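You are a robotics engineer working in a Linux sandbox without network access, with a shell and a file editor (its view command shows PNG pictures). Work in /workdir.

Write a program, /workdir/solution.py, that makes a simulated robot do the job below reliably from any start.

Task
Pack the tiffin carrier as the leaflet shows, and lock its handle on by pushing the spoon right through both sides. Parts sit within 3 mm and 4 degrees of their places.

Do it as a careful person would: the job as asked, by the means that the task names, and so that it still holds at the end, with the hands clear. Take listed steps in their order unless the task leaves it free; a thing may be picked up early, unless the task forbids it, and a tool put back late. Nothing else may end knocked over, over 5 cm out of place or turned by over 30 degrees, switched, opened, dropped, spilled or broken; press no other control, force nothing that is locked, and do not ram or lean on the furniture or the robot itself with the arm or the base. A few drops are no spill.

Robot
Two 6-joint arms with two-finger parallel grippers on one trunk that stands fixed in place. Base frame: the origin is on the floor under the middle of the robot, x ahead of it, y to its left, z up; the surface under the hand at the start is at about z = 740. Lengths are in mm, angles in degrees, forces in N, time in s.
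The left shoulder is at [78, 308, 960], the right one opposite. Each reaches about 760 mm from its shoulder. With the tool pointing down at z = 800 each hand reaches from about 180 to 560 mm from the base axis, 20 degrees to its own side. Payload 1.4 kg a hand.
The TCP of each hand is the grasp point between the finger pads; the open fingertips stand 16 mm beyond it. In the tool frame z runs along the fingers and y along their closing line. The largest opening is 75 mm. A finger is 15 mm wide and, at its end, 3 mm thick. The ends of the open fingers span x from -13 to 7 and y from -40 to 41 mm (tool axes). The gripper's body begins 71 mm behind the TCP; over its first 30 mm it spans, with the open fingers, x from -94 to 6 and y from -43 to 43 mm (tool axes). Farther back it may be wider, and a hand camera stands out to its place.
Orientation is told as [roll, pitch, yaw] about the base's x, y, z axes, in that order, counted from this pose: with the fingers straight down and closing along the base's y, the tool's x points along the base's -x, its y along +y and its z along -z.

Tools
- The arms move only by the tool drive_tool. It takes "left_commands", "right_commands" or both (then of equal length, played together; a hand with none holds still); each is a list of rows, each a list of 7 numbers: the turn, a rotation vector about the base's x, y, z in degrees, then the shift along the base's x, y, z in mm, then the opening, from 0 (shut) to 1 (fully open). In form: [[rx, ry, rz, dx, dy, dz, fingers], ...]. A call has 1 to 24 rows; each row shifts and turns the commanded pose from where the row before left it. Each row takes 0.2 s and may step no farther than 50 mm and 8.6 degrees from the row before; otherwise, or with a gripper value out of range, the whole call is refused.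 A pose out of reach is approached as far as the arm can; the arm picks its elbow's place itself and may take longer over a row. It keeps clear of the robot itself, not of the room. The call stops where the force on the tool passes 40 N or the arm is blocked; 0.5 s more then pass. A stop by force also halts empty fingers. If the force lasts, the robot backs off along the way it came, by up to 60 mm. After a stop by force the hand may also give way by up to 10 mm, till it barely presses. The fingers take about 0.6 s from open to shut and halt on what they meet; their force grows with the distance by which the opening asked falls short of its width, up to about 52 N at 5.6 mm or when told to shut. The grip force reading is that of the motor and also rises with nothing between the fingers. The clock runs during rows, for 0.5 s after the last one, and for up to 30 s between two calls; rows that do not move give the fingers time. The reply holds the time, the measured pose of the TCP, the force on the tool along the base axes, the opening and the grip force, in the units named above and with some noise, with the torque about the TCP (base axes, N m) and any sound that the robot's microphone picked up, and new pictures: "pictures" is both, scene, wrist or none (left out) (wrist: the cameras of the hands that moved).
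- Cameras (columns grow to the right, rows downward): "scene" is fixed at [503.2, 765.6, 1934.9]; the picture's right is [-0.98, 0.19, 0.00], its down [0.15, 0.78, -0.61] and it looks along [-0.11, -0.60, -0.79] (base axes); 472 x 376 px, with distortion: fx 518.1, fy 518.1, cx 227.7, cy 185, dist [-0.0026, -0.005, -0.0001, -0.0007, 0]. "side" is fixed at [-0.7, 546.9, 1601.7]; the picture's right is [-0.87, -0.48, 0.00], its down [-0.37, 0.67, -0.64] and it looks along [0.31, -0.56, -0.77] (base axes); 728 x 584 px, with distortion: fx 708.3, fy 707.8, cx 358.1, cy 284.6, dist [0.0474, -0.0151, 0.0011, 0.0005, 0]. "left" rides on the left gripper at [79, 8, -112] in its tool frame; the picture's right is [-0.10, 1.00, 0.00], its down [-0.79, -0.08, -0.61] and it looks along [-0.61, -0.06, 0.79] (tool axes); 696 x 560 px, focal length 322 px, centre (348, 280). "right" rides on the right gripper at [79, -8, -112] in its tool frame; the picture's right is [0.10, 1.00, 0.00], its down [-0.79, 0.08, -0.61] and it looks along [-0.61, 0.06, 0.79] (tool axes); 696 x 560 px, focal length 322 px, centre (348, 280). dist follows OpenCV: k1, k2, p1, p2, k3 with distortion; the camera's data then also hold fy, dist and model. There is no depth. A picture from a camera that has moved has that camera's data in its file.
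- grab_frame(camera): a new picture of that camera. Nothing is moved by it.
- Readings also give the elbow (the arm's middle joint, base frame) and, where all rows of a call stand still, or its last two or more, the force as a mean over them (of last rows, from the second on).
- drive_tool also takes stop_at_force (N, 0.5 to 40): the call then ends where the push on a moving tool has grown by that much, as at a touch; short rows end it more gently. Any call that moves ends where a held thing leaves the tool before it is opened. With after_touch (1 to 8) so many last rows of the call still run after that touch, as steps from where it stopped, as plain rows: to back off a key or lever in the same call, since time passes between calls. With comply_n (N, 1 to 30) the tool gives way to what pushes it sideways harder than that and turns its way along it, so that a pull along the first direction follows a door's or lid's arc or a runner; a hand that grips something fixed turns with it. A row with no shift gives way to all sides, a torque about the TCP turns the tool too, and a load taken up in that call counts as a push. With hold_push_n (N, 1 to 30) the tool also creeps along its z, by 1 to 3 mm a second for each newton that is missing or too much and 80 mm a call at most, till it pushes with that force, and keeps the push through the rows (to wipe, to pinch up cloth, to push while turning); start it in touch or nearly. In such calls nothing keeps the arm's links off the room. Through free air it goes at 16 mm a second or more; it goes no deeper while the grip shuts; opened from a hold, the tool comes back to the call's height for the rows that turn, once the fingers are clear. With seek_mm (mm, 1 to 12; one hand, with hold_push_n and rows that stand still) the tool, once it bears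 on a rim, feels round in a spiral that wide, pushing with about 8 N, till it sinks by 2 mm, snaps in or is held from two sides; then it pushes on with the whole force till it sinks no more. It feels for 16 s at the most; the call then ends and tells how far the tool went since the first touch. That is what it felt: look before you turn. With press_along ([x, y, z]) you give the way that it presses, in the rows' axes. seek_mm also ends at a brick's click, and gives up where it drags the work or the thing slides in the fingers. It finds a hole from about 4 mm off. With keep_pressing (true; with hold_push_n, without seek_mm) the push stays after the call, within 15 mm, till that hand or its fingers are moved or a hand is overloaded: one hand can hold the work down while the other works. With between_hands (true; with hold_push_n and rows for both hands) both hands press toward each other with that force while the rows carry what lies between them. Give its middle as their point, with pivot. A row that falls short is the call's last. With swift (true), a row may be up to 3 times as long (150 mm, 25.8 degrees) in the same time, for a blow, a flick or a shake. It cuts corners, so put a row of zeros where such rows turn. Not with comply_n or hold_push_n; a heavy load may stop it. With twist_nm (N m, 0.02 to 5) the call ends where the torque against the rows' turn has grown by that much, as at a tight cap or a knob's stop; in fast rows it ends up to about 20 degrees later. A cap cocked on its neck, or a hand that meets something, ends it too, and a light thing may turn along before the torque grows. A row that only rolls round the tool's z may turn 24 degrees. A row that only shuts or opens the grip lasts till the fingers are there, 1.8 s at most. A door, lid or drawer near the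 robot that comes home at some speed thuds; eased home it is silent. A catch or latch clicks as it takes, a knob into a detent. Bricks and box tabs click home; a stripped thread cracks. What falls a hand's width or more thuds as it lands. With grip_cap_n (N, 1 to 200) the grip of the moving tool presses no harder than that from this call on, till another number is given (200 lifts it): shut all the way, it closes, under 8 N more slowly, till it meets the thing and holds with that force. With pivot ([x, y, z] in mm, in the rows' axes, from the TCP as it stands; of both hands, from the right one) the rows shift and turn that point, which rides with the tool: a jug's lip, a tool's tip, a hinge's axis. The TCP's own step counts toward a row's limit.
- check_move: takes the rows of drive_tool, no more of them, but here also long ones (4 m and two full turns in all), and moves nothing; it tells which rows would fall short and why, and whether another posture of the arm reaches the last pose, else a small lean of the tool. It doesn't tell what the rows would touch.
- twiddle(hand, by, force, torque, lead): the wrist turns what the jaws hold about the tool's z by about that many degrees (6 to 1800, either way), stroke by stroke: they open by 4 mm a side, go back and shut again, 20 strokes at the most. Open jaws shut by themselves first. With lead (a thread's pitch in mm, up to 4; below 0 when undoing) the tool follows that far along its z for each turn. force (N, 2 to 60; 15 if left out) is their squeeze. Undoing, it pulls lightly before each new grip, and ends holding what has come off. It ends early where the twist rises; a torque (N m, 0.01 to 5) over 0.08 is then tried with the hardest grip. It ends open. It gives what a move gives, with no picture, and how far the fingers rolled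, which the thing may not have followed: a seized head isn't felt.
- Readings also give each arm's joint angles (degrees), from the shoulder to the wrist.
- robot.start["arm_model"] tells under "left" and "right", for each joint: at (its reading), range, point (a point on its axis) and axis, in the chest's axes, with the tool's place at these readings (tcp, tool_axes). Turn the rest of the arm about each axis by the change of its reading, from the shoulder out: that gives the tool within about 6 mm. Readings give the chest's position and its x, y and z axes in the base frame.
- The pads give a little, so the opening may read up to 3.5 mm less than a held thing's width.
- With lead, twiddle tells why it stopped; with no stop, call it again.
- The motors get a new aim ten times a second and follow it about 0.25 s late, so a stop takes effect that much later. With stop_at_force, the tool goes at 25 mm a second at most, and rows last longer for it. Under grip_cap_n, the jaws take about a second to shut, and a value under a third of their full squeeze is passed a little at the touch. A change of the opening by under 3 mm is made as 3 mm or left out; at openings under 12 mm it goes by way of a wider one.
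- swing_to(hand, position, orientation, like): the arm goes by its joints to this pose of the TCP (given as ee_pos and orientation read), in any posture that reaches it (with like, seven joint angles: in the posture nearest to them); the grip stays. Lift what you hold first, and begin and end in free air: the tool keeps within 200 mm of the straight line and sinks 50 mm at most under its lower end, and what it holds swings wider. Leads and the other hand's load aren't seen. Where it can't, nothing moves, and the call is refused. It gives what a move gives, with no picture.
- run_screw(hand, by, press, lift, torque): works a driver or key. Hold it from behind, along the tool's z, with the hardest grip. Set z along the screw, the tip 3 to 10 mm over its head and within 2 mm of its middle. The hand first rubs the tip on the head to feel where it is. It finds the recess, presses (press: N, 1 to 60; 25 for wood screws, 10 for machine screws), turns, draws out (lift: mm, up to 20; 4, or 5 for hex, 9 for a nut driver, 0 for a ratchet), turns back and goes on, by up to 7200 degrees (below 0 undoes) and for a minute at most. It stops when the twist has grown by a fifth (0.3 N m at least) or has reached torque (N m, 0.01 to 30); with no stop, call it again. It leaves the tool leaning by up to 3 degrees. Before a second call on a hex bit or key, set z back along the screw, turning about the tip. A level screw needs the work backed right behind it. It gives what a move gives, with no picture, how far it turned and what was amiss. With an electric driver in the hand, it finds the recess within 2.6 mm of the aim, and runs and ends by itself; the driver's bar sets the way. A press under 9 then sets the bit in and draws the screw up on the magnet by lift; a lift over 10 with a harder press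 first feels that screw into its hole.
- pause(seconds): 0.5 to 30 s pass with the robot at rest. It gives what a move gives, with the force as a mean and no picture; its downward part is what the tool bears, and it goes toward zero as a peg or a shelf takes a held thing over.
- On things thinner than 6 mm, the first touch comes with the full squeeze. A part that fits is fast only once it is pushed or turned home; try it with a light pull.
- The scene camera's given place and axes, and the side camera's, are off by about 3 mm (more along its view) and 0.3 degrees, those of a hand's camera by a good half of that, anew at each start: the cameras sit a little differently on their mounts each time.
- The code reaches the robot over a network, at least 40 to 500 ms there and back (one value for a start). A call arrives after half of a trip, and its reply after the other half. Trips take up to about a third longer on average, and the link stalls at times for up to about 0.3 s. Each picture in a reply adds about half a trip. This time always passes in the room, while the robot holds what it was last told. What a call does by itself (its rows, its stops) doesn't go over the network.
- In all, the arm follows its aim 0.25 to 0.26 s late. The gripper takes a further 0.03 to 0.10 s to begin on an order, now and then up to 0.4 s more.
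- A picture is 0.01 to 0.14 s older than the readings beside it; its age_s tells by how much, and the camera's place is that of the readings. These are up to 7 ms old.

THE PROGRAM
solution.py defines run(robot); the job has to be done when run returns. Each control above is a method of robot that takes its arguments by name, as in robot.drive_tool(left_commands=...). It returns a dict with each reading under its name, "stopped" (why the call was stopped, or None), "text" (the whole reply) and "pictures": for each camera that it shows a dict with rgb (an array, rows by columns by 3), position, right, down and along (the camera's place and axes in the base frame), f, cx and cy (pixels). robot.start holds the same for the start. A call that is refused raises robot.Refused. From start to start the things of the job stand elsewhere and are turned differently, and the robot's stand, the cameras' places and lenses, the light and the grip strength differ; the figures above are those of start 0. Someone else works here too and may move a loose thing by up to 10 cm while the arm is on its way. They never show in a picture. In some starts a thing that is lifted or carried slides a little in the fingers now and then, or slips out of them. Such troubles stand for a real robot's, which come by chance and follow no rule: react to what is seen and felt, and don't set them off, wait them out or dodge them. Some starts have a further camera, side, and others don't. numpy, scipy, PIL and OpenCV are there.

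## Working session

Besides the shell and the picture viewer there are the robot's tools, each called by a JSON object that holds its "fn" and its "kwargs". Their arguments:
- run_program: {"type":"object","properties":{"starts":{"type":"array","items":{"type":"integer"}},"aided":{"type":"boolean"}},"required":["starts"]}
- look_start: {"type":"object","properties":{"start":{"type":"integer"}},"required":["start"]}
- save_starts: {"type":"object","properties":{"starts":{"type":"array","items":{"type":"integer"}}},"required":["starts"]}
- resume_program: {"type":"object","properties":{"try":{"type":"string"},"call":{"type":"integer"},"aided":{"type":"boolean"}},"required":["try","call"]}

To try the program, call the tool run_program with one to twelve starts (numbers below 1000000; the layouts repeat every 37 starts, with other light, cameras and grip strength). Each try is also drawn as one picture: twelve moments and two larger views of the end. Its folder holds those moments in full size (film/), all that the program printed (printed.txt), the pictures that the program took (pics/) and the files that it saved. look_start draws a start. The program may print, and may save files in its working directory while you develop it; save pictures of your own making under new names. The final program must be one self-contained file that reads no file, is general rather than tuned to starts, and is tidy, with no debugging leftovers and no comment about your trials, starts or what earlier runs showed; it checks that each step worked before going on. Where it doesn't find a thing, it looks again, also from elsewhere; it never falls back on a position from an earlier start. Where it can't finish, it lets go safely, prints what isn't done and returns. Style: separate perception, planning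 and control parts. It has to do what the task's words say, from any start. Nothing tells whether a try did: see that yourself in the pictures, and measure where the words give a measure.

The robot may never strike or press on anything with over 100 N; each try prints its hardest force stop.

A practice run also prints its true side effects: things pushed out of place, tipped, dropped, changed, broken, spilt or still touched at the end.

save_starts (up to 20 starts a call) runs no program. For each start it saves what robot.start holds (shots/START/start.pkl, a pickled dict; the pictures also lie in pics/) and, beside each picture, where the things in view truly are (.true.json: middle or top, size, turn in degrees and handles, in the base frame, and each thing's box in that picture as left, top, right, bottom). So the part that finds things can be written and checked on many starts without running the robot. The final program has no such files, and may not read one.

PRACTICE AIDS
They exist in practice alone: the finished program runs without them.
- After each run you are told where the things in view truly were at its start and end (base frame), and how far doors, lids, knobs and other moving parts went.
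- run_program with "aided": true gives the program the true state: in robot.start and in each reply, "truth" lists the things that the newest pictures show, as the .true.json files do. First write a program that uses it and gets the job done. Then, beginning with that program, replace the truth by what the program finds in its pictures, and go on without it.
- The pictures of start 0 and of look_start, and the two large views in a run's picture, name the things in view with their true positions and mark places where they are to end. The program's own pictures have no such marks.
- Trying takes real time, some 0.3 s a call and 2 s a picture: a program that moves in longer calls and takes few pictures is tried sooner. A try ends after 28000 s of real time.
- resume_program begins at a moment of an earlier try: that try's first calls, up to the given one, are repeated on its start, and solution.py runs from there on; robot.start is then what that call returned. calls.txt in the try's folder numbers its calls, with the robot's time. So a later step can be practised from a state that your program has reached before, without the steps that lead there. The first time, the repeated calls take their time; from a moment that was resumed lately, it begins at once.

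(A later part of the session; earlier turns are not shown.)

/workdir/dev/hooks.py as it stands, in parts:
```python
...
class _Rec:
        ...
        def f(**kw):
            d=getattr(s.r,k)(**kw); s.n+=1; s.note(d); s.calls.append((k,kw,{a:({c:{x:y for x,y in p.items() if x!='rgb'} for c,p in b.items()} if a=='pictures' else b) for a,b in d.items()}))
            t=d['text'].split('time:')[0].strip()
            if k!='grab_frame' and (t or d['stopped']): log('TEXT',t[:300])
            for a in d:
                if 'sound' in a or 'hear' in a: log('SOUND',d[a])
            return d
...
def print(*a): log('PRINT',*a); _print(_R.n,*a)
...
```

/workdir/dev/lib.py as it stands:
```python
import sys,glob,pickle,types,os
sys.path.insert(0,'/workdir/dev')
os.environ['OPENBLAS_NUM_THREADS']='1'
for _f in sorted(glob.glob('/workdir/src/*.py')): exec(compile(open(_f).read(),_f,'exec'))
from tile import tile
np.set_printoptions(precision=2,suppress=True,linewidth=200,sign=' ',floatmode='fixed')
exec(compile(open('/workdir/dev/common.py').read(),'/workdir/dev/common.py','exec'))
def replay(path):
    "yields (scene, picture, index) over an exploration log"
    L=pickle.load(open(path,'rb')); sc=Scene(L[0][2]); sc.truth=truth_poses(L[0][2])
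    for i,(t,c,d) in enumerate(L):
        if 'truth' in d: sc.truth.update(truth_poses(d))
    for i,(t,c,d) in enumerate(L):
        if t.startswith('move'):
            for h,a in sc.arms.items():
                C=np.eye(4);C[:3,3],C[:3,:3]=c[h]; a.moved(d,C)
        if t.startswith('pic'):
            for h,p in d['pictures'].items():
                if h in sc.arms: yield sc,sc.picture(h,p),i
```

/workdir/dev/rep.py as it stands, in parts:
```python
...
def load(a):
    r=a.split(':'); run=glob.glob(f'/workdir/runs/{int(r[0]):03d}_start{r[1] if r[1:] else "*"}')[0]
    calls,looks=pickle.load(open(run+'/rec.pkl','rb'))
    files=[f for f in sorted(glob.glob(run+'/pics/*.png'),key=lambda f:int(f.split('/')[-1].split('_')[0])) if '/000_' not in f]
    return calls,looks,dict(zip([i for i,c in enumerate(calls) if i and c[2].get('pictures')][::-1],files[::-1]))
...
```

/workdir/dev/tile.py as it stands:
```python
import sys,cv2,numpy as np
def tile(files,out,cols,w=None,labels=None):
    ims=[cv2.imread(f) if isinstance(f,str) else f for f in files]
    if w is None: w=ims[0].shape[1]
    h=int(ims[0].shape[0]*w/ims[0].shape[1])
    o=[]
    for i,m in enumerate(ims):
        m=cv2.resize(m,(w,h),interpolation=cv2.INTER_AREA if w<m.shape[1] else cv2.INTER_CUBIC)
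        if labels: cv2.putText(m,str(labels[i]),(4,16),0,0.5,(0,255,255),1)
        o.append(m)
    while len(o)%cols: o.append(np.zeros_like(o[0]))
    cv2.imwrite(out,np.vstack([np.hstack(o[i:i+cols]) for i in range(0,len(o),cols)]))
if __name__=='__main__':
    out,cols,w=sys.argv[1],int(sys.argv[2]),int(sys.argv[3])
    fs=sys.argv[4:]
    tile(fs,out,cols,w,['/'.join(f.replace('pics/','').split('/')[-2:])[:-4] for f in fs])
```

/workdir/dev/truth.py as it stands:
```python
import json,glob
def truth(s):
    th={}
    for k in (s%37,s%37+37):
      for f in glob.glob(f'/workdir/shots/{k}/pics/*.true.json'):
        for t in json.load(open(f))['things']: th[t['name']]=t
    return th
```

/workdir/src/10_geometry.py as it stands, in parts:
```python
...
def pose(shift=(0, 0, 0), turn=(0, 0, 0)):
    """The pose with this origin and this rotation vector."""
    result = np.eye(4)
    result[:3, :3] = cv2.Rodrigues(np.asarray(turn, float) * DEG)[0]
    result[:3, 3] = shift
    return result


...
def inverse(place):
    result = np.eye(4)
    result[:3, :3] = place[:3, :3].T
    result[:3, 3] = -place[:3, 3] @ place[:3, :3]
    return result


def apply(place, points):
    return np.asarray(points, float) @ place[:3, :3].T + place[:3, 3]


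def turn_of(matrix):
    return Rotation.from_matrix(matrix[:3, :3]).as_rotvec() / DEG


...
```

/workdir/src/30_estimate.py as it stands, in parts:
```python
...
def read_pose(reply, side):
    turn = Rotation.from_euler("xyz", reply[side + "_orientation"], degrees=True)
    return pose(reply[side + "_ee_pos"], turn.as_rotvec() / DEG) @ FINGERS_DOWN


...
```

```bash
cd /workdir && cat dev/common.py dev/hooks.py dev/x2.py dev/build.py dev/lg dev/view.py dev/ed.py dev/mock.py; ls runs | tail -12
```

```text
NAMES={'tiffin frame':'frame','tiffin lid':'lid','tiffin handle':'handle','locking spoon':'spoon','spoon rest':'rest','tiffin leaflet':'leaflet'}
def truth_poses(d):
    return {NAMES.get(t['name'],t['name']):pose([*t['centre'][:2],t['foot_top_z'][0]],(0,0,t['yaw'])) for t in d.get('truth',[]) if NAMES.get(t['name'],t['name']) in SHAPES}
def overlay(sc,pic,names=None,box=None,k=2,gain=False):
    "picture with the visible outline samples; box=(cx,cy,half) in raw pixels"
    im=pic.rgb[...,::-1]
    x0=y0=0
    if box is not None:
        cx,cy,h=[int(v) for v in box]; x0,y0=cx-h,cy-h
        im=cv2.getRectSubPix(np.ascontiguousarray(im),(2*h,2*h),(cx-.5,cy-.5))
    else: im=im[:420]
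    if gain:
        lo,hi=np.percentile(im,[0.2,99.5]); im=(np.clip((im-lo)/(hi-lo+1),0,1)**0.8*255).astype(np.uint8)
    im=cv2.resize(im,None,fx=k,fy=k,interpolation=cv2.INTER_CUBIC)
    for n,t in sc.things.items():
        if not t.found or (names and n not in names): continue
        P=apply(t.place,t.shape.outline[:,:3]); P=P[sc.visible(pic,P,t)]
        for u in (pic.project(apply(inverse(pic.camera.place),P))-[x0,y0]+.5)*k-.5:
            cv2.circle(im,tuple(int(v) for v in u*16),int(16*(1.0 if k<3 else 1.5)),(255,0,255),-1,cv2.LINE_AA,4)
    return np.ascontiguousarray(im[::-1,::-1])
def zoom(sc,pic,name,at=(0,0,20),mm=75,size=560,names=None):
    X=apply(sc.things[name].seen_from(pic.camera)[0],at); u=pic.project(X); h=max(8,int(mm*pic.focal/max(X[2],30)))
    return overlay(sc,pic,names,(*np.clip(u,0,[695,559]),h),size/(2*h),True)
def gauge(sc,truth,names=('rice tin','spinach tin','bean tin','empty tin','lid','frame','pickle cup','curd cup')):
    "planar pose that takes the estimate to the truth"
    names=[n for n in names if sc.things[n].found and n in truth]
    if not names: return np.eye(4)
    a=np.array([sc.things[n].place[:2,3]@[1,1j] for n in names]); b=np.array([truth[n][:2,3]@[1,1j] for n in names]); w=np.ones(len(a))
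    for _ in range(8):
        ma,mb=np.average(a,weights=w),np.average(b,weights=w); r=np.exp(1j*np.angle((w*(b-mb)*np.conj(a-ma)).sum())); t=mb-r*ma; w=1/(1+abs(r*a+t-b)**2)
    return pose((t.real,t.imag,0),(0,0,np.angle(r)/DEG))
def errors(sc,truth,G):
    o={}
    for n,t in sc.things.items():
        if t.found and n in truth:
            E=inverse(truth[n])@G@t.place; sy=t.shape.symmetry
            o[n]=f'{np.linalg.norm(E[:3,3]):.1f}'+(f'/{(yaw_of(E)+sy/2)%sy-sy/2:.0f}' if sy else '')
        else: o[n]='--'
    return o
def dump(job,path):
    import pickle
    sc=job.scene
    pickle.dump(dict(b=sc.belief.saved(),table=sc.table,th={n:(t.found,t.holder or (t.parent and 'frame')) for n,t in sc.things.items()},
      arms={s:{k:getattr(a,k) for k in ('load','load_at','joints','command','opening','mount','torques','pull')} for s,a in sc.arms.items()},
      hands={s:dict(bias=h.bias,opening=h.opening) for s,h in job.hands.items()},
      start={k:({c:{x:y for x,y in p.items() if x!='rgb'} for c,p in v.items()} if k=='pictures' else v) for k,v in _R.start.items()}),open(path,'wb'))
def resumed(robot):
    import pickle,base64,zlib
    d=pickle.loads(zlib.decompress(base64.b64decode(STATE))); robot.start=d['start']; robot.calls[0]=('start',{},d['start']); robot.last={**d['start'],**robot.last}; job=Job(robot); sc=job.scene
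    sc.belief.restore(d['b']); sc.table=d['table']
    for n,(f,p) in d['th'].items(): sc.things[n].found=f; sc.things[n].missing=not f; sc.things[n].parent=sc.arms.get(p) or sc.things.get(p)
    for s in sc.arms: vars(sc.arms[s]).update(d['arms'][s]); vars(job.hands[s]).update(d['hands'][s])
    return job

# ---- development only ----
import pickle, time, traceback, os
_LOG=open('log.txt','w',buffering=1)
np.set_printoptions(precision=1,suppress=True,linewidth=250,sign=' ',floatmode='fixed')
_print=print
def log(*a): _print(f'{_R.n:3d}',*a,file=_LOG)
def six(E): return np.r_[E[:3,3],turn_of(E)]
class _Rec:
    def __init__(s,r):
        s.r=r; s.start=r.start; s.Refused=r.Refused; s.n=0; s.truth={}; s.raw={}; s.last=dict(r.start); s.calls=[('start',{},r.start)]; s.note(r.start); s.looks=[]
    def note(s,d):
        s.truth.update(truth_poses(d)); s.raw.update({NAMES.get(t['name'],t['name']):t for t in d.get('truth',[])}); s.last.update(d)
    def __getattr__(s,k):
        def f(**kw):
            d=getattr(s.r,k)(**kw); s.n+=1; s.note(d); s.calls.append((k,kw,{a:({c:{x:y for x,y in p.items() if x!='rgb'} for c,p in b.items()} if a=='pictures' else b) for a,b in d.items()}))
            t=d['text'].split('time:')[0].strip()
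            if k!='grab_frame' and (t or d['stopped']): log('TEXT',t[:300])
            for a in d:
                if 'sound' in a or 'hear' in a: log('SOUND',d[a])
            return d
        return f
_observe=Scene.observe
def _obs(self,pic,*a,**k):
    m=_observe(self,pic,*a,**k)
    log('look',pic.arm.side[0],*[f'{k[:4]}{"?"*self.things[k].missing} {v*100:.0f}' for k,v in m.items() if v is not None])
    _R.looks.append(dict(n=_R.n,side=pic.arm.side,cam=pic.camera.place,tool=pic.arm.place,opening=pic.arm.opening,merits=m,things={n:t.place for n,t in self.things.items() if t.found},raw=dict(_R.raw)))
    return m
Scene.observe=_obs
def _wrap(name):
    f=getattr(Hand,name)
    def g(self,goal,*a,**k):
        t0=time.process_time(); f(self,goal,*a,**k); T=self.arm.place
        log(name,self.side[0],goal[:3,3].round(),'err',T[:3,3]-goal[:3,3],turn_of(T@inverse(goal)),'F',_R.last[self.side+'_contact_force'],*([f'cpu {time.process_time()-t0:.1f}'] if time.process_time()-t0>1 else []))
    setattr(Hand,name,g)
for _n in ('slide','travel','ease'): _wrap(_n)
_sf=Hand.set_fingers
def _f(self,o,**k): _sf(self,o,**k); log('fingers',self.side[0],o,'->',self.arm.opening,_R.last[self.side+'_grasp_force'])
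Hand.set_fingers=_f
def tr(n): t=_R.raw.get(n); return t and (n,t['centre'],t['yaw'],t['tilt'],t['foot_top_z'])
_plan=plan_carry
def plan_carry(sc,t,tg):
    t0=time.process_time(); p=_plan(sc,t,tg); z=p.grip[:3,2]
    log('PLAN',t.name,p.side,f'{p.cost:.0f}','direct' if p.target is tg else f'via {p.target.offset}','yaw',p.yaw,'tilt',round(np.arccos(-z[2])/DEG),'way',np.array(p.way[0]),f'cpu {time.process_time()-t0:.1f}'); return p
def rel(job,t):
    "estimated and true pose of a thing's middle relative to the frame (base axes)"
    a,f=_R.raw.get(t.name),_R.raw.get('frame'); s=f'tilt {tilt_of(t.place):.1f}'
    if not(a and f): return f'{t.name} est {t.place[:3,3]-job.frame.place[:3,3]} {s}'
    c=apply(t.place,(0,0,a['size'][2]/2))-job.frame.place[:3,3]
    return f"{t.name} est {c} {s} true {np.array(a['centre'])-f['centre']+[0,0,106]} tilt {a['tilt']} z {a['foot_top_z']}"+(f" yaw {(yaw_of(t.place)-yaw_of(job.frame.place)+90)%180-90:.1f}/{(a['yaw']-f['yaw']+90)%180-90}" if t.shape.symmetry else '')+f" fr {f['centre'][:2]} {f['yaw']}"+(f" FRAME TILT {f['tilt']}" if f['tilt'] else '')
_look=Job.look
def _lk(self,hand,*w,**k):
    try: return _look(self,hand,*w,**k)
    finally:
        for t in w[:1]: log('   ',rel(self,t))
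Job.look=_lk
def print(*a): log('PRINT',*a); _print(_R.n,*a)
_pack=Job.pack
def _pk(self,t):
    _pack(self,t); log('DONE',t.name,'t',_R.last['time'])
    for h in self.hands.values(): h.robot=None
    dump(self,f'state{_R.n}.pkl')
    for h in self.hands.values(): h.robot=_R
Job.pack=_pk
_poses=Route.poses
def _rt(self):
    try: return _poses(self)
    except Trouble: log('NOROUTE',self.space.arm.side,self.ends.ravel(),'room',self.room,'gaps',self.end_gaps); raise
Route.poses=_rt
_search=Scene.search
def _se(self,pics,t,*a,**k):
    e=_search(self,pics,t,*a,**k)
    if _R.n>14: log('search',t.name,len(pics),f'{e:.2f}',t.place[:3,3].round(),round(yaw_of(t.place)),tr(t.name) if _R.n>15 else '')
    return e
Scene.search=_se
_run=run
def run(robot):
    global _R
    _R=_Rec(robot); t0=time.time()
    try: _run(_R)
    except BaseException: log(traceback.format_exc()); _print(traceback.format_exc().strip().split('\n')[-1][:200])
    finally:
        log('END sim',_R.last['time'],'real',round(time.time()-t0),'cpu',round(time.process_time()))
        pickle.dump((_R.calls,_R.looks),open('rec.pkl','wb'))
ATTEMPTS=3
def run(robot):
    job=Job(robot); job.survey(); log(errors(job.scene,_R.truth,gauge(job.scene,_R.truth)),job.scene.table.ravel())
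    for name in list(job.targets)[:7]: job.pack(job.things[name])
import sys,glob,base64,zlib
# build.py            -> final program;  build.py dev [extra.py] [state.pkl] -> with hooks
s=''.join(open(f).read() for f in sorted(glob.glob('/workdir/src/*.py'))).rstrip()+'\n'
if len(sys.argv)>1:
    for f in ['common.py']+sys.argv[2:]+['hooks.py']:
        s+='\n'+(f"STATE={base64.b64encode(zlib.compress(open(f,'rb').read()))!r}" if f.endswith('.pkl') else open('/workdir/dev/'+f).read())
open('/workdir/solution.py','w').write(s); compile(s,'solution.py','exec')
import shutil,time; shutil.copytree('/workdir/src',f'/tmp/bak/{int(time.time())}',dirs_exist_ok=True)
#!/bin/bash
# lg RUN:start from to [grep]
r=$(printf %03d ${1%%:*}); awk -v a=${2:-0} -v b=${3:-9999} '$1+0>=a && $1+0<=b' /workdir/runs/${r}_start${1##*:}/log.txt | grep -E "${4:-.}" | sed -E 's/\.0\b//g; s/\[ +/[/g; s/ +/ /g; s/,//g' | cut -c1-${W:-170}
from lib import *
# view.py RUN[:start] cols w  call[,thing,mm[,x,y,z]] ...  overlays of recorded looks
r=sys.argv[1].split(":"); run=glob.glob(f"/workdir/runs/{int(r[0]):03d}_start{r[1] if r[1:] else chr(42)}")[0]
calls,looks=pickle.load(open(run+'/rec.pkl','rb')); sc=Scene(calls[0][2]); ims=[];lab=[]
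files=[f for f in sorted(glob.glob(run+'/pics/*.png'),key=lambda f:int(f.split('/')[-1].split('_')[0])) if '/000_' not in f]
files=dict(zip([i for i,c in enumerate(calls) if i and c[2].get('pictures')][::-1],files[::-1]))
for a in sys.argv[4:]:
    a=a.split(','); L=min(looks,key=lambda l:abs(l['n']-int(a[0])))
    arm=sc.arms[L['side']]; arm.opening=L['opening']
    pic=Picture(arm,{**calls[L['n']][2]['pictures'][L['side']],'rgb':cv2.imread(files[L['n']])[...,::-1].copy()},[])
    pic.camera=next(sc.viewpoints); pic.camera.restart(L['cam'],np.zeros(6))
    for n,t in sc.things.items():
        t.found=n in L['things']
        if t.found: t.restart(L['things'][n],np.zeros(6))
    if len(a)>1: ims.append(zoom(sc,pic,[n for n in SHAPES if n.startswith(a[1])][0],[float(v) for v in a[3:]] or (0,0,20),float(a[2])))
    else: ims.append(overlay(sc,pic))
    lab.append(f"{L['n']} {L['side']}")
tile(ims,'/workdir/v/a.png',int(sys.argv[2]),int(sys.argv[3]),lab)
import glob
class F:
    "checked edits of a source file"
    def __init__(s,k): s.p=(glob.glob(f'/workdir/src/{k}*') or glob.glob(f'/workdir/dev/{k}.py'))[0]; s.s=open(s.p).read()
    def r(s,a,b,n=1):
        assert s.s.count(a)==n,(s.p,s.s.count(a),a[:80]); s.s=s.s.replace(a,b); open(s.p,'w').write(s.s); return s
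    def cut(s,a,b,new):
        assert s.s.count(a)==1,(s.p,s.s.count(a),a); i=s.s.index(a); j=s.s.index(b,i+1) if b else len(s.s); s.s=s.s[:i]+new+s.s[j:]; open(s.p,'w').write(s.s); return s
"mock.py [layouts]: runs the built solution.py against ideal joints, with sight replaced by the layout's true places"
import sys,os,pickle,time,io,contextlib
os.environ['OPENBLAS_NUM_THREADS']='1'
sys.path.insert(0,'/workdir/dev')
from multiprocessing import Pool
def one(s):
    import plan0
    os.makedirs(f'/tmp/mock/{s}',exist_ok=True); os.chdir(f'/tmp/mock/{s}')
    g={'__name__':'sol'}; exec(compile(open('/workdir/solution.py').read(),'/workdir/solution.py','exec'),g); G=type('G',(),g); np=g['np']
    ref=plan0.setup(s); st=pickle.load(open(f'/workdir/shots/{s}/start.pkl','rb')); Scene=g['Scene']; box={}
    class R:
        start=st; Refused=type('Refused',(Exception,),{}); T={h:g['read_pose'](st,h) for h in ('left','right')}; t=0; pics=0
        def drive_tool(r,**kw):
            d=dict(stopped=None,text='time: 0')
            for h in r.T:
                rows=kw.get(h+'_commands')
                if not rows: continue
                assert len(rows)<=24
                for x in rows:
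                    assert np.linalg.norm(x[:3])<8.6 and np.linalg.norm(x[3:6])<50 and 0<=x[6]<=1
                    T=g['pose'](turn=x[:3])@r.T[h]; T[:3,3]=r.T[h][:3,3]+x[3:6]; r.T[h]=T
                r.t+=.5+.2*len(rows); T=box.pop('to',r.T[h]) if len(rows)<=24 and np.allclose(r.T[h],box.get('cmd',0),atol=.3) else r.T[h]
                d.update({h+'_ee_pos':T[:3,3],h+'_orientation':g['Rotation'].from_matrix((T@g['FINGERS_DOWN'])[:3,:3]).as_euler('xyz',degrees=True),h+'_gripper_width':x[6]*75 or box.get('w',0),h+'_contact_force':[0,0,0],h+'_grasp_force':0,'time':round(r.t)})
            return d
        def grab_frame(r,camera): r.pics+=1; return dict(text='',stopped=None,pictures={camera:st['pictures'][camera]})
    def search(sc,pics,t,*a,**k):
        if t.name not in box: t.restart(ref.things[t.name].place,np.zeros(6)); box[t.name]=1
        t.found=True; t.missing=False; return 1
    Scene.search=search; Scene.calibrate=Scene.keep=lambda *a:None; Scene.follow=Scene.track=lambda *a:1.0
    Scene.measure_table=lambda sc,p:setattr(sc,'table',ref.table)
    Scene.picture=lambda sc,side,data:g['Picture'](sc.arms[side],data,[])
    ra=g['Arm'].readings_at
    def readings_at(a,tools): q=ra(a,tools); box['to']=a.chain.forward(q[-1])[0]; return q
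    g['Arm'].readings_at=readings_at
    dr=g['Hand'].drive
    def drive(h,c,**k): box['cmd']=h.arm.chain.forward(c[-1])[0]; box.setdefault('to',h.arm.chain.forward(h.arm.joints)[0]); return dr(h,c,**k)
    g['Hand'].drive=drive
    pk=g['Job'].pick
    def pick(j,t,p): box['w']=g['HOLDS'][t.name].width; return pk(j,t,p)
    g['Job'].pick=pick
    r=R(); o=io.StringIO(); t0=time.time()
    with contextlib.redirect_stdout(o): g['run'](r)
    L=open('log.txt').read().split('\n'); pl=[l.split() for l in L if ' PLAN ' in l]
    pl=[(w[2][:2],w[w.index('left' if 'left' in w else 'right'):]) for w in pl]
    return f"{s} cpu{time.time()-t0:.0f} sim{r.t:.0f} p{r.pics} "+' '.join(f"{n}:{w[0][0]}{w[1]}{'>'*(w[2]=='via')}" for n,w in pl[::2])+' '+o.getvalue().strip().replace('\n','|').replace('Trying again:','Tr').replace('there is no clear way for the hand','noway')[-80:]
if __name__=='__main__':
    for r in Pool(2,maxtasksperchild=1).imap(one,[int(a) for a in sys.argv[1:]] or range(37)): print(r,flush=True)
010_start36
010_start8
011_start4
012_start21
012_start30
012_start4
013_start21
013_start30
013_start4
014_start21
014_start30
014_start4
```

```bash
cd /workdir && W=200 dev/lg 14:21 100 140
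```

```text
100 ease l [388 -88 874] err [-1.3 0.2 -0.4] [0 0.3 -0.1] F [1.9 -2.8 -3]
102 fingers l 17 -> 16.8 0
103 slide l [379 -76 909] err [-1.3 0.3 -1.9] [0.2 0.1 -0] F [-0.4 -0.2 -1.5]
104 look l bean 74 curd 70 empt 50 pick? 29 fram 42 leaf 77
104 bean tin est [-1 -0.9 106.7] tilt 0.1 true [-2 0 108] tilt 0 z [826 870] fr [436 -66] -85
104 DONE bean tin t 202.8
105 travel l [269 330 1001] err [-1.5 -0.7 -1] [0.1 0.5 -0.3] F [-1.4 -0.6 0.4]
106 travel r [249 -290 1000] err [-2 2.8 0.3] [0.1 0.2 0.1] F [2.3 -1.2 0.8]
107 look r pick 94 curd 78 bean 87 empt 70 lid 67 spin 75 rice 63 fram 65 hand 44 spoo 69 leaf 76
107 PLAN empty tin right 21 direct yaw 165 tilt 20 way [0 -70 16] cpu 0.2
108 travel r [437 -249 837] err [-0.3 -1.3 1.1] [0.3 0.1 0.1] F [-2.4 -1.2 1.5]
109 look r empt 69 fram 64 spoo 83 leaf 92
109 empty tin est [10.2 -240 21.8] tilt 0.2 true [7 -242 22] tilt 0 z [740 784] fr [436 -66] -85
110 slide r [444 -250 805] err [-0.4 -0.4 1.1] [-0 0 0] F [0.4 -1.1 0.9]
111 look r empt 65 fram 65 spoo 83 leaf 94
111 empty tin est [10.1 -239.9 21.8] tilt 0.2 true [7 -242 22] tilt 0 z [740 784] fr [436 -66] -85
112 slide r [447 -250 783] err [-1.1 0.7 1.1] [0.1 0.2 0.2] F [-0.7 0.3 2.3]
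113 look r empt 61 spoo 83 leaf 96
113 empty tin est [10.1 -239.9 21.8] tilt 0.2 true [7 -242 22] tilt 0 z [740 784] fr [436 -66] -85
114 ease r [447 -250 783] err [0.2 -0.9 -0.2] [-0 0.1 0] F [-1.3 0.3 0.4]
115 fingers r 0 -> 3 58.2
116 slide r [443 -250 810] err [-0.3 -0.5 0.2] [0 0.1 -0.1] F [-0.4 -0.3 -3.2]
117 look r empt 65 fram 64 spoo 84 leaf 93
117 empty tin est [5.4 -242.7 46.2] tilt 1.7 true [-1 -240 49] tilt 0 z [767 811] fr [436 -66] -85
117 PLAN empty tin right 17 direct yaw 185 tilt 18 way [0 -70 16] cpu 0.1
118 travel r [308 -73 927] err [-1 -0.4 0.9] [-0.2 0.1 -0] F [-4.2 -1.4 -2.9]
119 look r empt 68 bean 90 lid 66 fram 51 hand 55
119 empty tin est [-71.9 -6.3 163.7] tilt 0.1 true [-76 -9 166] tilt 2 z [883 930] fr [436 -66] -85
120 ease r [309 -73 927] err [-0.8 1.3 0.6] [0.1 0.2 -0] F [1.3 0.9 -0.4]
121 slide r [349 -70 927] err [-0 -1.1 1.2] [0.2 0 0.1] F [-4.6 -2.5 -1.1]
122 look r empt 65 lid 72 fram 62
122 empty tin est [-30.8 -1.1 164] tilt 0.3 true [-35 -5 167] tilt 1 z [884 930] fr [436 -66] -85
123 slide r [379 -68 927] err [-0.3 0.7 1.9] [0.1 -0.2 0.1] F [-4 -1.3 -2.9]
124 look r empt 69 bean 41 lid 75 fram 62 spoo 85 leaf 59
124 empty tin est [-0.1 2.1 164.7] tilt 0.4 true [-4 -3 168] tilt 2 z [885 932] fr [436 -66] -85
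125 slide r [378 -67 921] err [1.7 0.7 2.4] [0.2 -0.2 0.3] F [-0.4 0.3 0.9]
126 look r empt 70 bean 43 lid 76 fram 62 hand 48 spoo 83 leaf 64
126 empty tin est [1.3 1.9 158.9] tilt 0.6 true [-3 -3 162] tilt 2 z [879 926] fr [436 -66] -85
130 ease r [378 -67 919] err [-0.1 0.8 -0.4] [0 -0.2 0.3] F [-1.1 -0.9 -1.4]
132 fingers r 17 -> 17.1 0
133 slide r [377 -74 957] err [-1.9 0.2 -0.5] [-0.2 0.6 -0.3] F [0 -0.1 -1.1]
134 look r empt 62 lid 71 fram 56 hand 53 spoo 85 leaf 67
134 empty tin est [-4.3 0.1 146.3] tilt 7.3 true [-5 -3 149] tilt 8 z [857 920] fr [436 -66] -85
134 PLAN empty tin right 20 direct yaw 150 tilt 30 way [0 -70 16] cpu 0.2
135 travel r [378 -61 964] err [-0.6 -1.4 0.3] [-0.2 0.1 -0] F [3.7 2.2 1.4]
136 look r empt 55 bean 38 lid 35 fram 60 hand 54 spoo 94 leaf 73
136 empty tin est [-4.2 -0.4 146.8] tilt 7.4 true [-5 -3 149] tilt 8 z [857 920] fr [436 -66] -85
137 slide r [379 -55 932] err [-0.7 -2.4 0.5] [-0.1 0.3 -0.6] F [0.6 -0.8 2.3]
138 look r empt 44 bean 41 lid 50 fram 60 hand 47 spoo 93 leaf 70
138 empty tin est [-4.2 -0.6 147.2] tilt 7.5 true [-5 -3 149] tilt 8 z [857 920] fr [436 -66] -85
139 slide r [380 -51 911] err [0.9 -2.7 1.3] [-0.1 0.4 -0.2] F [0.1 0.2 1]
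140 look r empt 38 bean 36 lid 70 fram 54 spoo 91 leaf 70
140 empty tin est [-4.2 -0.8 147.5] tilt 7.6 true [-5 -3 149] tilt 8 z [857 920] fr [436 -66] -85
```

```bash
cd /workdir && W=200 dev/lg 14:4 92 155
```

```text
 92 ease r [225 -58 784] err [1.1 -0.1 0.2] [0 -0.2 -0.1] F [-0.7 0.8 -0.7]
 93 fingers r 0 -> 3.6 58.8
 94 slide r [227 -58 812] err [1.9 1.7 -0.1] [0.1 -0 0.2] F [-0.5 0.2 -4]
 95 look r spin 87 pick 87 lid 72 empt 76 spoo 49
 95 spinach tin est [-127.5 -90.6 49.1] tilt 1.2 true [-126 -92 49] tilt 1 z [766 812] fr [392 -11] -85
 95 PLAN spinach tin right 20 direct yaw 180 tilt 1 way [0 -70 16] cpu 0.1
 96 travel r [264 -37 846] err [1.7 0.1 -0.7] [0.1 -0.3 -0.2] F [2.4 3.6 -3.2]
 97 look r spin 88 rice 92 bean 71 fram 53 hand 54
 97 spinach tin est [-68.9 -5.8 83.6] tilt 0.3 true [-68 -6 83] tilt 1 z [801 846] fr [392 -11] -85
 98 ease r [264 -37 847] err [1.6 -0.3 0.7] [0.1 -0.1 -0.1] F [1.3 0.2 -1.8]
 99 slide r [304 -34 847] err [0 2.6 0.5] [0.2 -0.3 -0] F [-2.6 -2.1 -1.2]
100 look r spin 88 bean 81 fram 57 hand 53
100 spinach tin est [-29 0.2 86.2] tilt 0.6 true [-28 0 86] tilt 1 z [803 849] fr [392 -11] -85
101 slide r [333 -31 847] err [-0.8 1.7 0.1] [-0.1 -0.2 0.1] F [-3.7 -2.9 -3.5]
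102 look r spin 77 rice 59 fram 67
102 spinach tin est [-0.4 1.3 85.5] tilt 0.3 true [0 1 85] tilt 0 z [803 848] fr [392 -11] -85
103 slide r [333 -32 840] err [-1.1 1.6 -1.4] [-0.1 -0.3 0.1] F [-0.1 0.9 -0.5]
104 look r spin 81 rice 54 fram 66
104 spinach tin est [-1.2 0.4 76.8] tilt 0.4 true [-1 0 77] tilt 0 z [794 839] fr [392 -11] -85
105 ease r [333 -32 838] err [0.3 -0.1 -0.9] [-0.1 -0.2 -0.2] F [1.1 1.1 -2.7]
107 fingers r 17 -> 16.6 0
108 slide r [332 -32 877] err [-0.6 0.2 -1.2] [-0.5 0.2 0] F [0.5 0 -2.5]
109 look r spin 74 lid 69 bean 81 fram 67 hand 44
109 spinach tin est [-1.3 0.2 67.9] tilt 0.8 true [-1 -1 69] tilt 0 z [787 831] fr [392 -11] -85
109 DONE spinach tin t 237
109 PLAN bean tin left 23 direct yaw 335 tilt 10 way [0 -70 16] cpu 0.3
110 travel r [259 -300 1001] err [-2.1 1 1.2] [-0 0.4 0] F [2 0.4 -1.7]
111 travel l [452 146 839] err [2.2 0.9 1.2] [-0.1 -0.6 0.2] F [-4.5 1.6 -0.6]
112 look l bean 81 lid 73 hand 53 rest 76 leaf 7 spoo 66
112 bean tin est [113.8 123.6 22] tilt 0.2 true [113 124 22] tilt 0 z [740 784] fr [392 -11] -85
113 slide l [450 144 806] err [1.2 1 -0.8] [0.1 -0.1 0.1] F [2.7 -1.6 1.3]
114 look l bean 75 lid 72 hand 50 rest 75 leaf 10 spoo 65
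114 bean tin est [113.8 123.6 22] tilt 0.2 true [113 124 22] tilt 0 z [740 784] fr [392 -11] -85
115 slide l [450 142 784] err [1.6 1.6 0.2] [0 -0.2 0.2] F [0.1 0.1 1]
116 look l bean 71 lid 71 hand 54 rest 72 leaf 9 spoo 64
116 bean tin est [113.8 123.6 22] tilt 0.2 true [113 124 22] tilt 0 z [740 784] fr [392 -11] -85
120 ease l [450 142 784] err [-2.2 1.2 -3] [0.2 0.6 0.1] F [-2.8 0.9 0.5]
121 fingers l 0 -> 3.6 58.1
122 TEXT 
122 PRINT Trying again: the left arm stopped short.
123 travel l [255 120 1000] err [-10.8 5.7 -10.3] [-2.9 -0.5 0.4] F [2.7 -1.3 1.8]
124 look l lid 73 spin 79 rice 69 bean? 13 pick 86 empt 75 fram 49 hand 57
124 search bean tin 1 0.55 [492 116 740] 0 ('bean tin' [504 115 762] -99 0 [740 784])
124 PLAN bean tin left 23 direct yaw 335 tilt 10 way [0 -70 16] cpu 0.3
126 travel l [451 148 839] err [-7.7 -0.6 -7.8] [0.3 1.8 0.3] F [-4.3 1 0.3]
127 look l bean 75 lid 76 hand 52 rest 78 leaf? 7 spoo 65
127 bean tin est [112.7 125.6 21.9] tilt 0.1 true [112 126 22] tilt 0 z [740 784] fr [392 -11] -85
128 slide l [450 146 806] err [-10 3.9 -6.5] [1.1 2.5 0.1] F [0.9 -0.1 5]
129 look l bean 73 lid 65 hand 49 rest 74 leaf? 8 spoo 65
129 bean tin est [112.6 125.5 22] tilt 0.1 true [112 126 22] tilt 0 z [740 784] fr [392 -11] -85
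130 slide l [449 144 784] err [-9.1 5.5 14.4] [1.3 2.4 0.7] F [-1.2 0.2 15.2]
131 look l bean 72 lid 69 hand 48 rest 76 leaf? 10 spoo 67
131 bean tin est [112.6 125.5 22] tilt 0.1 true [112 126 22] tilt 0 z [740 784] fr [392 -11] -85
135 ease l [449 144 784] err [-9.2 4 13.7] [1.5 1.3 0.2] F [-3.7 2.8 17.3]
136 fingers l 0 -> 0 41.7
137 fingers l 21 -> 20.9 0.1
138 slide l [445 147 825] err [-6.8 1.9 -23.5] [0.2 1.9 -0.7] F [-3.7 0.8 -0.5]
138 PRINT Trying again: the fingers missed the bean tin.
138 PLAN bean tin left 23 direct yaw 335 tilt 10 way [0 -70 16] cpu 0.3
139 travel l [451 148 839] err [-10.1 2 -28.9] [0 3.4 -0.3] F [-1.5 -0.6 -0.6]
140 look l bean 78 lid 63 hand 48 rest 74 leaf? 8 spoo 65
140 bean tin est [116.8 122.6 22.1] tilt 0.4 true [116 123 22] tilt 0 z [740 784] fr [392 -11] -85
141 slide l [455 144 806] err [-16.8 5.9 -32.1] [0.5 4.6 -0.5] F [-2.2 0.7 2.1]
142 look l bean 72 lid 66 empt 59 hand 55 rest 66 spoo 67
142 bean tin est [117 122.3 22.1] tilt 0.3 true [117 122 22] tilt 0 z [740 784] fr [392 -11] -85
143 slide l [453 141 784] err [-7.2 3.2 -19.4] [-0.1 2.3 -0.3] F [0.8 1.1 0.4]
144 look l bean 46 lid 57 hand 58 rest 62 leaf? 14 spoo 58
144 bean tin est [128.1 112.7 22.1] tilt 0.3 true [128 114 22] tilt 0 z [740 784] fr [392 -11] -85
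148 ease l [468 137 784] err [-3.5 1.2 -12.9] [0.6 1.2 -0.1] F [-1.7 0.5 -0.7]
149 fingers l 0 -> 0 44.8
150 fingers l 21 -> 20.9 0
151 slide l [467 140 799] err [-3.2 -0.5 -7.6] [0.3 0.7 -0.2] F [-0.9 -0.2 -1.9]
151 PRINT Trying again: the fingers missed the bean tin.
151 Traceback (most recent call last):
151 END sim 331.9 real 298 cpu 23
```

```bash
cd /workdir && W=200 dev/lg 14:30 0 400 'PLAN|DONE|PRINT|TEXT|END|fingers|search'
```

```text
 15 search empty tin 6 0.82 [345 -424 740] 0 
 15 search frame 6 0.72 [495 -50 740] -87 
 15 search curd cup 6 1.99 [404 -216 740] 0 
 15 search handle 6 1.19 [587 151 740] 102 
 15 search rest 6 1.90 [524 -226 740] 95 
 15 search spoon 6 2.63 [525 -239 756] -85 
 15 search leaflet 6 2.66 [671 -155 740] -91 
 15 PLAN rice tin right 35 direct yaw 150 tilt 40 way [0 -70 16] cpu 0.3
 26 fingers r 0 -> 3.6 54.7
 28 PLAN rice tin right 22 direct yaw 50 tilt 39 way [0 -70 16] cpu 0.1
 45 fingers r 17 -> 16.5 0.1
 47 PLAN rice tin right 30 direct yaw 150 tilt 40 way [0 -70 16] cpu 0.3
 58 fingers r 0 -> 3.6 55.4
 60 PLAN rice tin right 16 direct yaw 55 tilt 39 way [0 -70 16] cpu 0.1
 77 fingers r 17 -> 16.5 0.1
 79 DONE rice tin t 149.1
 79 PLAN spinach tin right 26 direct yaw 200 tilt 10 way [0 -70 16] cpu 0.2
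 89 fingers r 0 -> 3.4 54.8
 91 PLAN spinach tin right 23 direct yaw 260 tilt 10 way [0 -70 16] cpu 0.1
107 fingers r 17 -> 17.4 0
109 DONE spinach tin t 204.6
112 PLAN bean tin right 25 direct yaw 205 tilt 10 way [0 -70 16] cpu 0.2
124 fingers r 0 -> 3.4 55.2
126 PLAN bean tin right 18 direct yaw 95 tilt 10 way [0 -70 16] cpu 0.1
140 fingers r 17 -> 17.4 0
142 DONE bean tin t 266.1
142 PLAN empty tin right 26 direct yaw 175 tilt 20 way [0 -70 16] cpu 0.1
154 fingers r 0 -> 3.1 54.7
156 PLAN empty tin right 21 direct yaw 240 tilt 19 way [0 -70 16] cpu 0.1
172 fingers r 17 -> 17.1 0
174 DONE empty tin t 328.5
174 PLAN pickle cup right 81 via (np.float64(318) np.float64(-120) 0) yaw 105 tilt 6 way [0 0 60] cpu 2.1
184 fingers r 0 -> 40 54.8
186 PLAN pickle cup right 73 via (np.float64(318) np.float64(-120) 0) yaw 105 tilt 6 way [0 0 60] cpu 1.1
198 fingers r 47 -> 47 0.1
200 PLAN pickle cup right 46 direct yaw 180 tilt 12 way [0 0 55] cpu 0.1
208 fingers r 0 -> 40.3 55.2
210 PLAN pickle cup right 66 via (np.float64(336) np.float64(-120) 0) yaw 180 tilt 12 way [0 0 60] cpu 1.2
221 fingers r 47 -> 47.3 0.1
223 PLAN pickle cup right 44 direct yaw 175 tilt 12 way [0 0 55] cpu 0.2
233 fingers r 0 -> 41.2 55
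235 PLAN pickle cup right 58 via (np.float64(318) np.float64(-120) 0) yaw 165 tilt 11 way [0 0 60] cpu 1.3
247 fingers r 47 -> 47 0
 _pack(selft); log('DONE't.name't'_R.last['time'])
249 END sim 474.6 real 461 cpu 31
```

```bash
cd /workdir/dev && python3 - <<'E'
import pickle
calls,looks=pickle.load(open('/workdir/runs/014_start4/rec.pkl','rb'))
print(calls[122][2]['stopped'], calls[122][2]['text'][:200], '...', calls[122][2]['text'][-300:])
for i in (120,121,122,123): print(i,{k:v for k,v in calls[i][2].items() if k.startswith('left') and 'elbow' not in k})
E
python3 view.py 14:21 2 750 113,empt,62,0,0,30 117,empt,62,0,0,30
```

```text
stopped in row 4 (left hand): the held thing left the tool; the commanded pose is now the measured one time: 269.0
left_ee_pos: [463.2, 139.6, 818.9]
left_orientation: [2.7, -8.4, -116.3]
left_contact_force: [0.0, 0.0, -2.6]
left_torque: [0.01, 0.0, 0.05]
left_gripper_width: 0.0
left_grasp_force: 44.5
 ... 
right_elbow: [31.9, -300.0, 1220.0]
left joints allow a turn about the tool's z of: [20.0, -220.0]
chest position: [0.3, 0.0, 959.9]
chest axes: [[1.0, 0.0, 0.0], [0.0, 1.0, 0.0], [0.0, 0.0, 1.0]]
stopped in row 4 (left hand): the held thing left the tool; the commanded pose is now the measured one
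120 {'left_ee_pos': [455.6, 137.6, 785.7], 'left_orientation': [1.3, -8.4, -116.1], 'left_contact_force': [-2.8, 0.9, 0.5], 'left_torque': [-0.03, -0.01, 0.0], 'left_gripper_width': 20.9, 'left_grasp_force': 0.1, 'left_joint angles': [24.9, 43.1, 0.0, 89.5, 46.2, 81.5, -91.1], "left joints allow a turn about the tool's z of": [20.0, -220.0]}
121 {'left_ee_pos': [456.5, 137.5, 786.1], 'left_orientation': [1.6, -8.5, -116.1], 'left_contact_force': [0.2, 0.2, -0.7], 'left_mean force': [0.21, -0.16, -0.24], 'left_torque': [0.0, -0.04, 0.01], 'left_gripper_width': 3.6, 'left_grasp_force': 58.1, 'left_joint angles': [24.8, 43.1, 0.0, 89.5, 46.0, 81.5, -91.1], "left joints allow a turn about the tool's z of": [20.0, -220.0]}
122 {'left_ee_pos': [463.2, 139.6, 818.9], 'left_orientation': [2.7, -8.4, -116.3], 'left_contact_force': [0.0, 0.0, -2.6], 'left_torque': [0.01, 0.0, 0.05], 'left_gripper_width': 0.0, 'left_grasp_force': 44.5, 'left_joint angles': [24.2, 40.0, 0.0, 86.8, 50.8, 81.5, -91.7], "left joints allow a turn about the tool's z of": [20.0, -220.0]}
123 {'left_ee_pos': [256.3, 115.2, 994.0], 'left_orientation': [-3.5, -8.3, -0.3], 'left_contact_force': [2.7, -1.3, 1.8], 'left_torque': [-0.04, 0.0, -0.03], 'left_gripper_width': 74.9, 'left_grasp_force': 0.0, 'left_joint angles': [39.0, -1.2, 0.0, 101.8, 70.7, 92.4, 38.3], "left joints allow a turn about the tool's z of": [170.0, -80.0]}
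```

View /workdir/v/a.png

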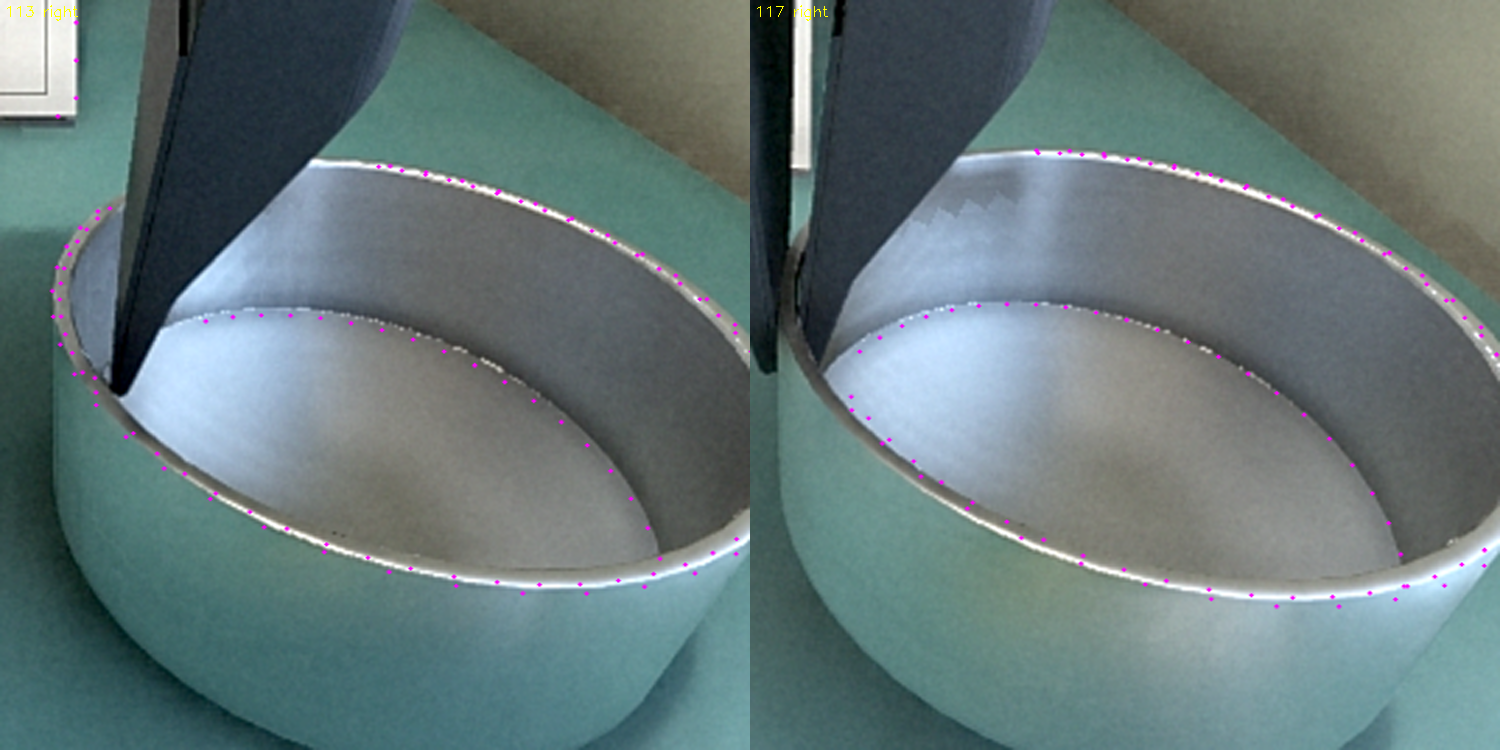

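```bash
cd /workdir/dev && cat lib.py plan0.py leaf.py && python3 - <<'E'
from lib import *
calls,looks=pickle.load(open('/workdir/runs/014_start4/rec.pkl','rb'))
np.set_printoptions(precision=1,suppress=True)
T=read_pose(calls[0][2],'left')
for i,(k,kw,d) in enumerate(calls):
    if 'left_commands' in kw:
        for x in kw['left_commands']:
            p=T[:3,3]+x[3:6]; T=pose(turn=x[:3])@T; T[:3,3]=p
        M=read_pose(d,'left')
        if d['stopped']: T=M.copy()
        if 108<i<130: print(i,M[:3,3]-T[:3,3],turn_of(M@inverse(T)))
E
```

```text
import sys,glob,pickle,types,os
sys.path.insert(0,'/workdir/dev')
os.environ['OPENBLAS_NUM_THREADS']='1'
for _f in sorted(glob.glob('/workdir/src/*.py')): exec(compile(open(_f).read(),_f,'exec'))
from tile import tile
np.set_printoptions(precision=2,suppress=True,linewidth=200,sign=' ',floatmode='fixed')
exec(compile(open('/workdir/dev/common.py').read(),'/workdir/dev/common.py','exec'))
def replay(path):
    "yields (scene, picture, index) over an exploration log"
    L=pickle.load(open(path,'rb')); sc=Scene(L[0][2]); sc.truth=truth_poses(L[0][2])
    for i,(t,c,d) in enumerate(L):
        if 'truth' in d: sc.truth.update(truth_poses(d))
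    for i,(t,c,d) in enumerate(L):
        if t.startswith('move'):
            for h,a in sc.arms.items():
                C=np.eye(4);C[:3,3],C[:3,:3]=c[h]; a.moved(d,C)
        if t.startswith('pic'):
            for h,p in d['pictures'].items():
                if h in sc.arms: yield sc,sc.picture(h,p),i
from lib import *
from truth import truth
import time
from multiprocessing import Pool
def setup(s):
    st=pickle.load(open(f'/workdir/shots/{s}/start.pkl','rb')); sc=Scene(st); P=truth_poses({'truth':truth(s).values()})
    if 'leaflet' not in P: P['leaflet']=pose((P['spoon'][0,3]+150,P['frame'][1,3]-30,740),(0,0,-90))
    if P['frame'][1,0]>0: P['frame']=P['frame']@yawed(180)
    for n,p in P.items(): sc.things[n].restart(p,np.zeros(6)); sc.things[n].found=True
    x0=P['leaflet'][0,3]-535; y0=min(P['frame'][1,3]-380,min(p[1,3]-SHAPES[n].radius for n,p in P.items())-30)
    sc.table=np.array([[x0,y0],[x0+640,y0+750]]); return sc
def one(s):
    sc=setup(s); out=[]; t0=time.time(); T=sc.things
    for n,tg in packing_targets(T).items():
        t=T[n]
        if not t.found: out.append('?'); 
        else:
          for k in range(3):
            try: p=plan_carry(sc,t,tg)
            except Trouble: out.append(n[:4].upper()); break
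            out.append(f"{n[:2]}:{p.side[0]}{p.cost:.0f}"+('' if p.target is tg else '>')+(f'^{p.way[0][2]:.0f}' if 'tin' in n and p.way[0][2]>20 else '')); t.restart(p.target.place(yaw=p.yaw),np.zeros(6))
            if p.target is tg: break
        t.restart(tg.place(),np.zeros(6)); t.found=True; t.attach(T['frame'])
    return f'{s} {time.time()-t0:.0f}s '+' '.join(out)
if __name__=='__main__':
    for r in Pool(2).imap(one,[int(a) for a in sys.argv[1:]] or range(37)): print(r,flush=True)
from lib import *
import json
from truth import truth
ims=[];lab=[]
for run in sorted(glob.glob('/workdir/runs/010_start*')):
    s=int(run.split('start')[1]); t=truth(s).get('tiffin leaflet')
    if t is None:
        L=pickle.load(open(run+'/log.pkl','rb')); t=[x for _,_,d in L for x in d.get('truth',[]) if x['name']=='tiffin leaflet'][0]
    P=pose([*t['centre'][:2],740],(0,0,t['yaw']))
    C=apply(P,[(-210,38,265),(210,38,265),(210,-96,4.5),(-210,-96,4.5)])
    u,v=np.meshgrid(np.linspace(0,1,600),np.linspace(0,1,420)); X=C[0]+u[...,None]*(C[1]-C[0])+v[...,None]*(C[3]-C[0])
    best=None
    for f in glob.glob(run+'/pics/*.json'):
        j=json.load(open(f)); 
        if 'camera' in j and isinstance(j['camera'],dict): j=j['camera']
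        Y=apply(inverse(camera_pose(j)),X); im=cv2.imread(f[:-4]+'png'); px=Y[...,:2]/Y[...,2:]*j['f']+[j['cx'],j['cy']]
        ok=((px>0)&(px<im.shape[1::-1])).all(-1).mean(); sc=ok**3*j['f']/Y[...,2].mean()
        if best is None or sc>best[0]: best=sc,cv2.remap(im,px[...,0].astype('f4'),px[...,1].astype('f4'),cv2.INTER_CUBIC)
    ims.append(best[1]);lab.append(s)
tile(ims,'/workdir/v/a.png',4,450,lab)
111 [ 2.5  3.3  3.0] [ 0.0 -1.2  0.6]
113 [ 4.4  2.0  5.8] [ 0.1 -0.8 -0.2]
115 [ 5.0  1.9  6.7] [-0.2 -0.8 -0.1]
117 [-2.1  1.6 -2.2] [ 0.2  0.5 -0.0]
118 [ 0.7  1.2  0.2] [ 0.0  0.2  0.0]
119 [ 2.2  0.2 -1.4] [ 0.1 -0.2 -0.3]
120 [-0.8  1.0 -3.9] [ 0.3  0.5 -0.1]
121 [ 0.1  0.9 -3.5] [ 0.0  0.3 -0.1]
122 [ 0.0  0.0  0.0] [ 0.0  0.0  0.0]
123 [ 2.0 -1.6 -0.3] [-0.4  0.1 -0.1]
125 [-6.0  2.4  2.0] [ 0.8  0.4  0.3]
126 [-2.3 -2.0  4.6] [ 0.0 -0.4  0.3]
128 [ 1.6 -1.0 11.0] [-0.4 -0.4  0.4]
```

```bash
cd /workdir/dev && ls ../v | head -30; cat > leaf2.py <<'E'
from lib import *
import json
best=[]
for run in glob.glob('/workdir/runs/01[1-9]_start*'):
    try: calls,looks=pickle.load(open(run+'/rec.pkl','rb'))
    except Exception as e: continue
    files=[f for f in sorted(glob.glob(run+'/pics/*.png'),key=lambda f:int(f.split('/')[-1].split('_')[0])) if '/000_' not in f]
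    files=dict(zip([i for i,c in enumerate(calls) if i and c[2].get('pictures')][::-1],files[::-1]))
    for L in looks:
        if 'leaflet' not in L['things'] or L['n'] not in files or (L['merits'].get('leaflet') or 0)<.6: continue
        C=apply(L['things']['leaflet'],[(-210,38,265),(210,38,265),(210,-96,4.5),(-210,-96,4.5)])
        j=calls[L['n']][2]['pictures'][L['side']]
        def px(w,h):
            u,v=np.meshgrid(np.linspace(0,1,w),np.linspace(0,1,h)); X=C[0]+u[...,None]*(C[1]-C[0])+v[...,None]*(C[3]-C[0])
            Y=apply(inverse(L['cam']),X); return Y[...,:2]/Y[...,2:]*j['f']+[j['cx'],j['cy']],Y[...,2].mean()
        p,z=px(20,14); ok=((p>0)&(p<[696,300])).all(-1).mean(); sc=ok**2/z
        if len(best)<2 or sc>best[-1][0]:
            p,_=px(840,586); best.append((sc,run[-10:]+str(L['n']),cv2.remap(cv2.imread(files[L['n']]),p[...,0].astype('f4'),p[...,1].astype('f4'),cv2.INTER_CUBIC))); best.sort(key=lambda b:-b[0]); best=best[:2]
tile([b[2] for b in best],'/workdir/v/a.png',2,840,[b[1] for b in best])
E
python3 leaf2.py
```

```text
a.png
b.png
```

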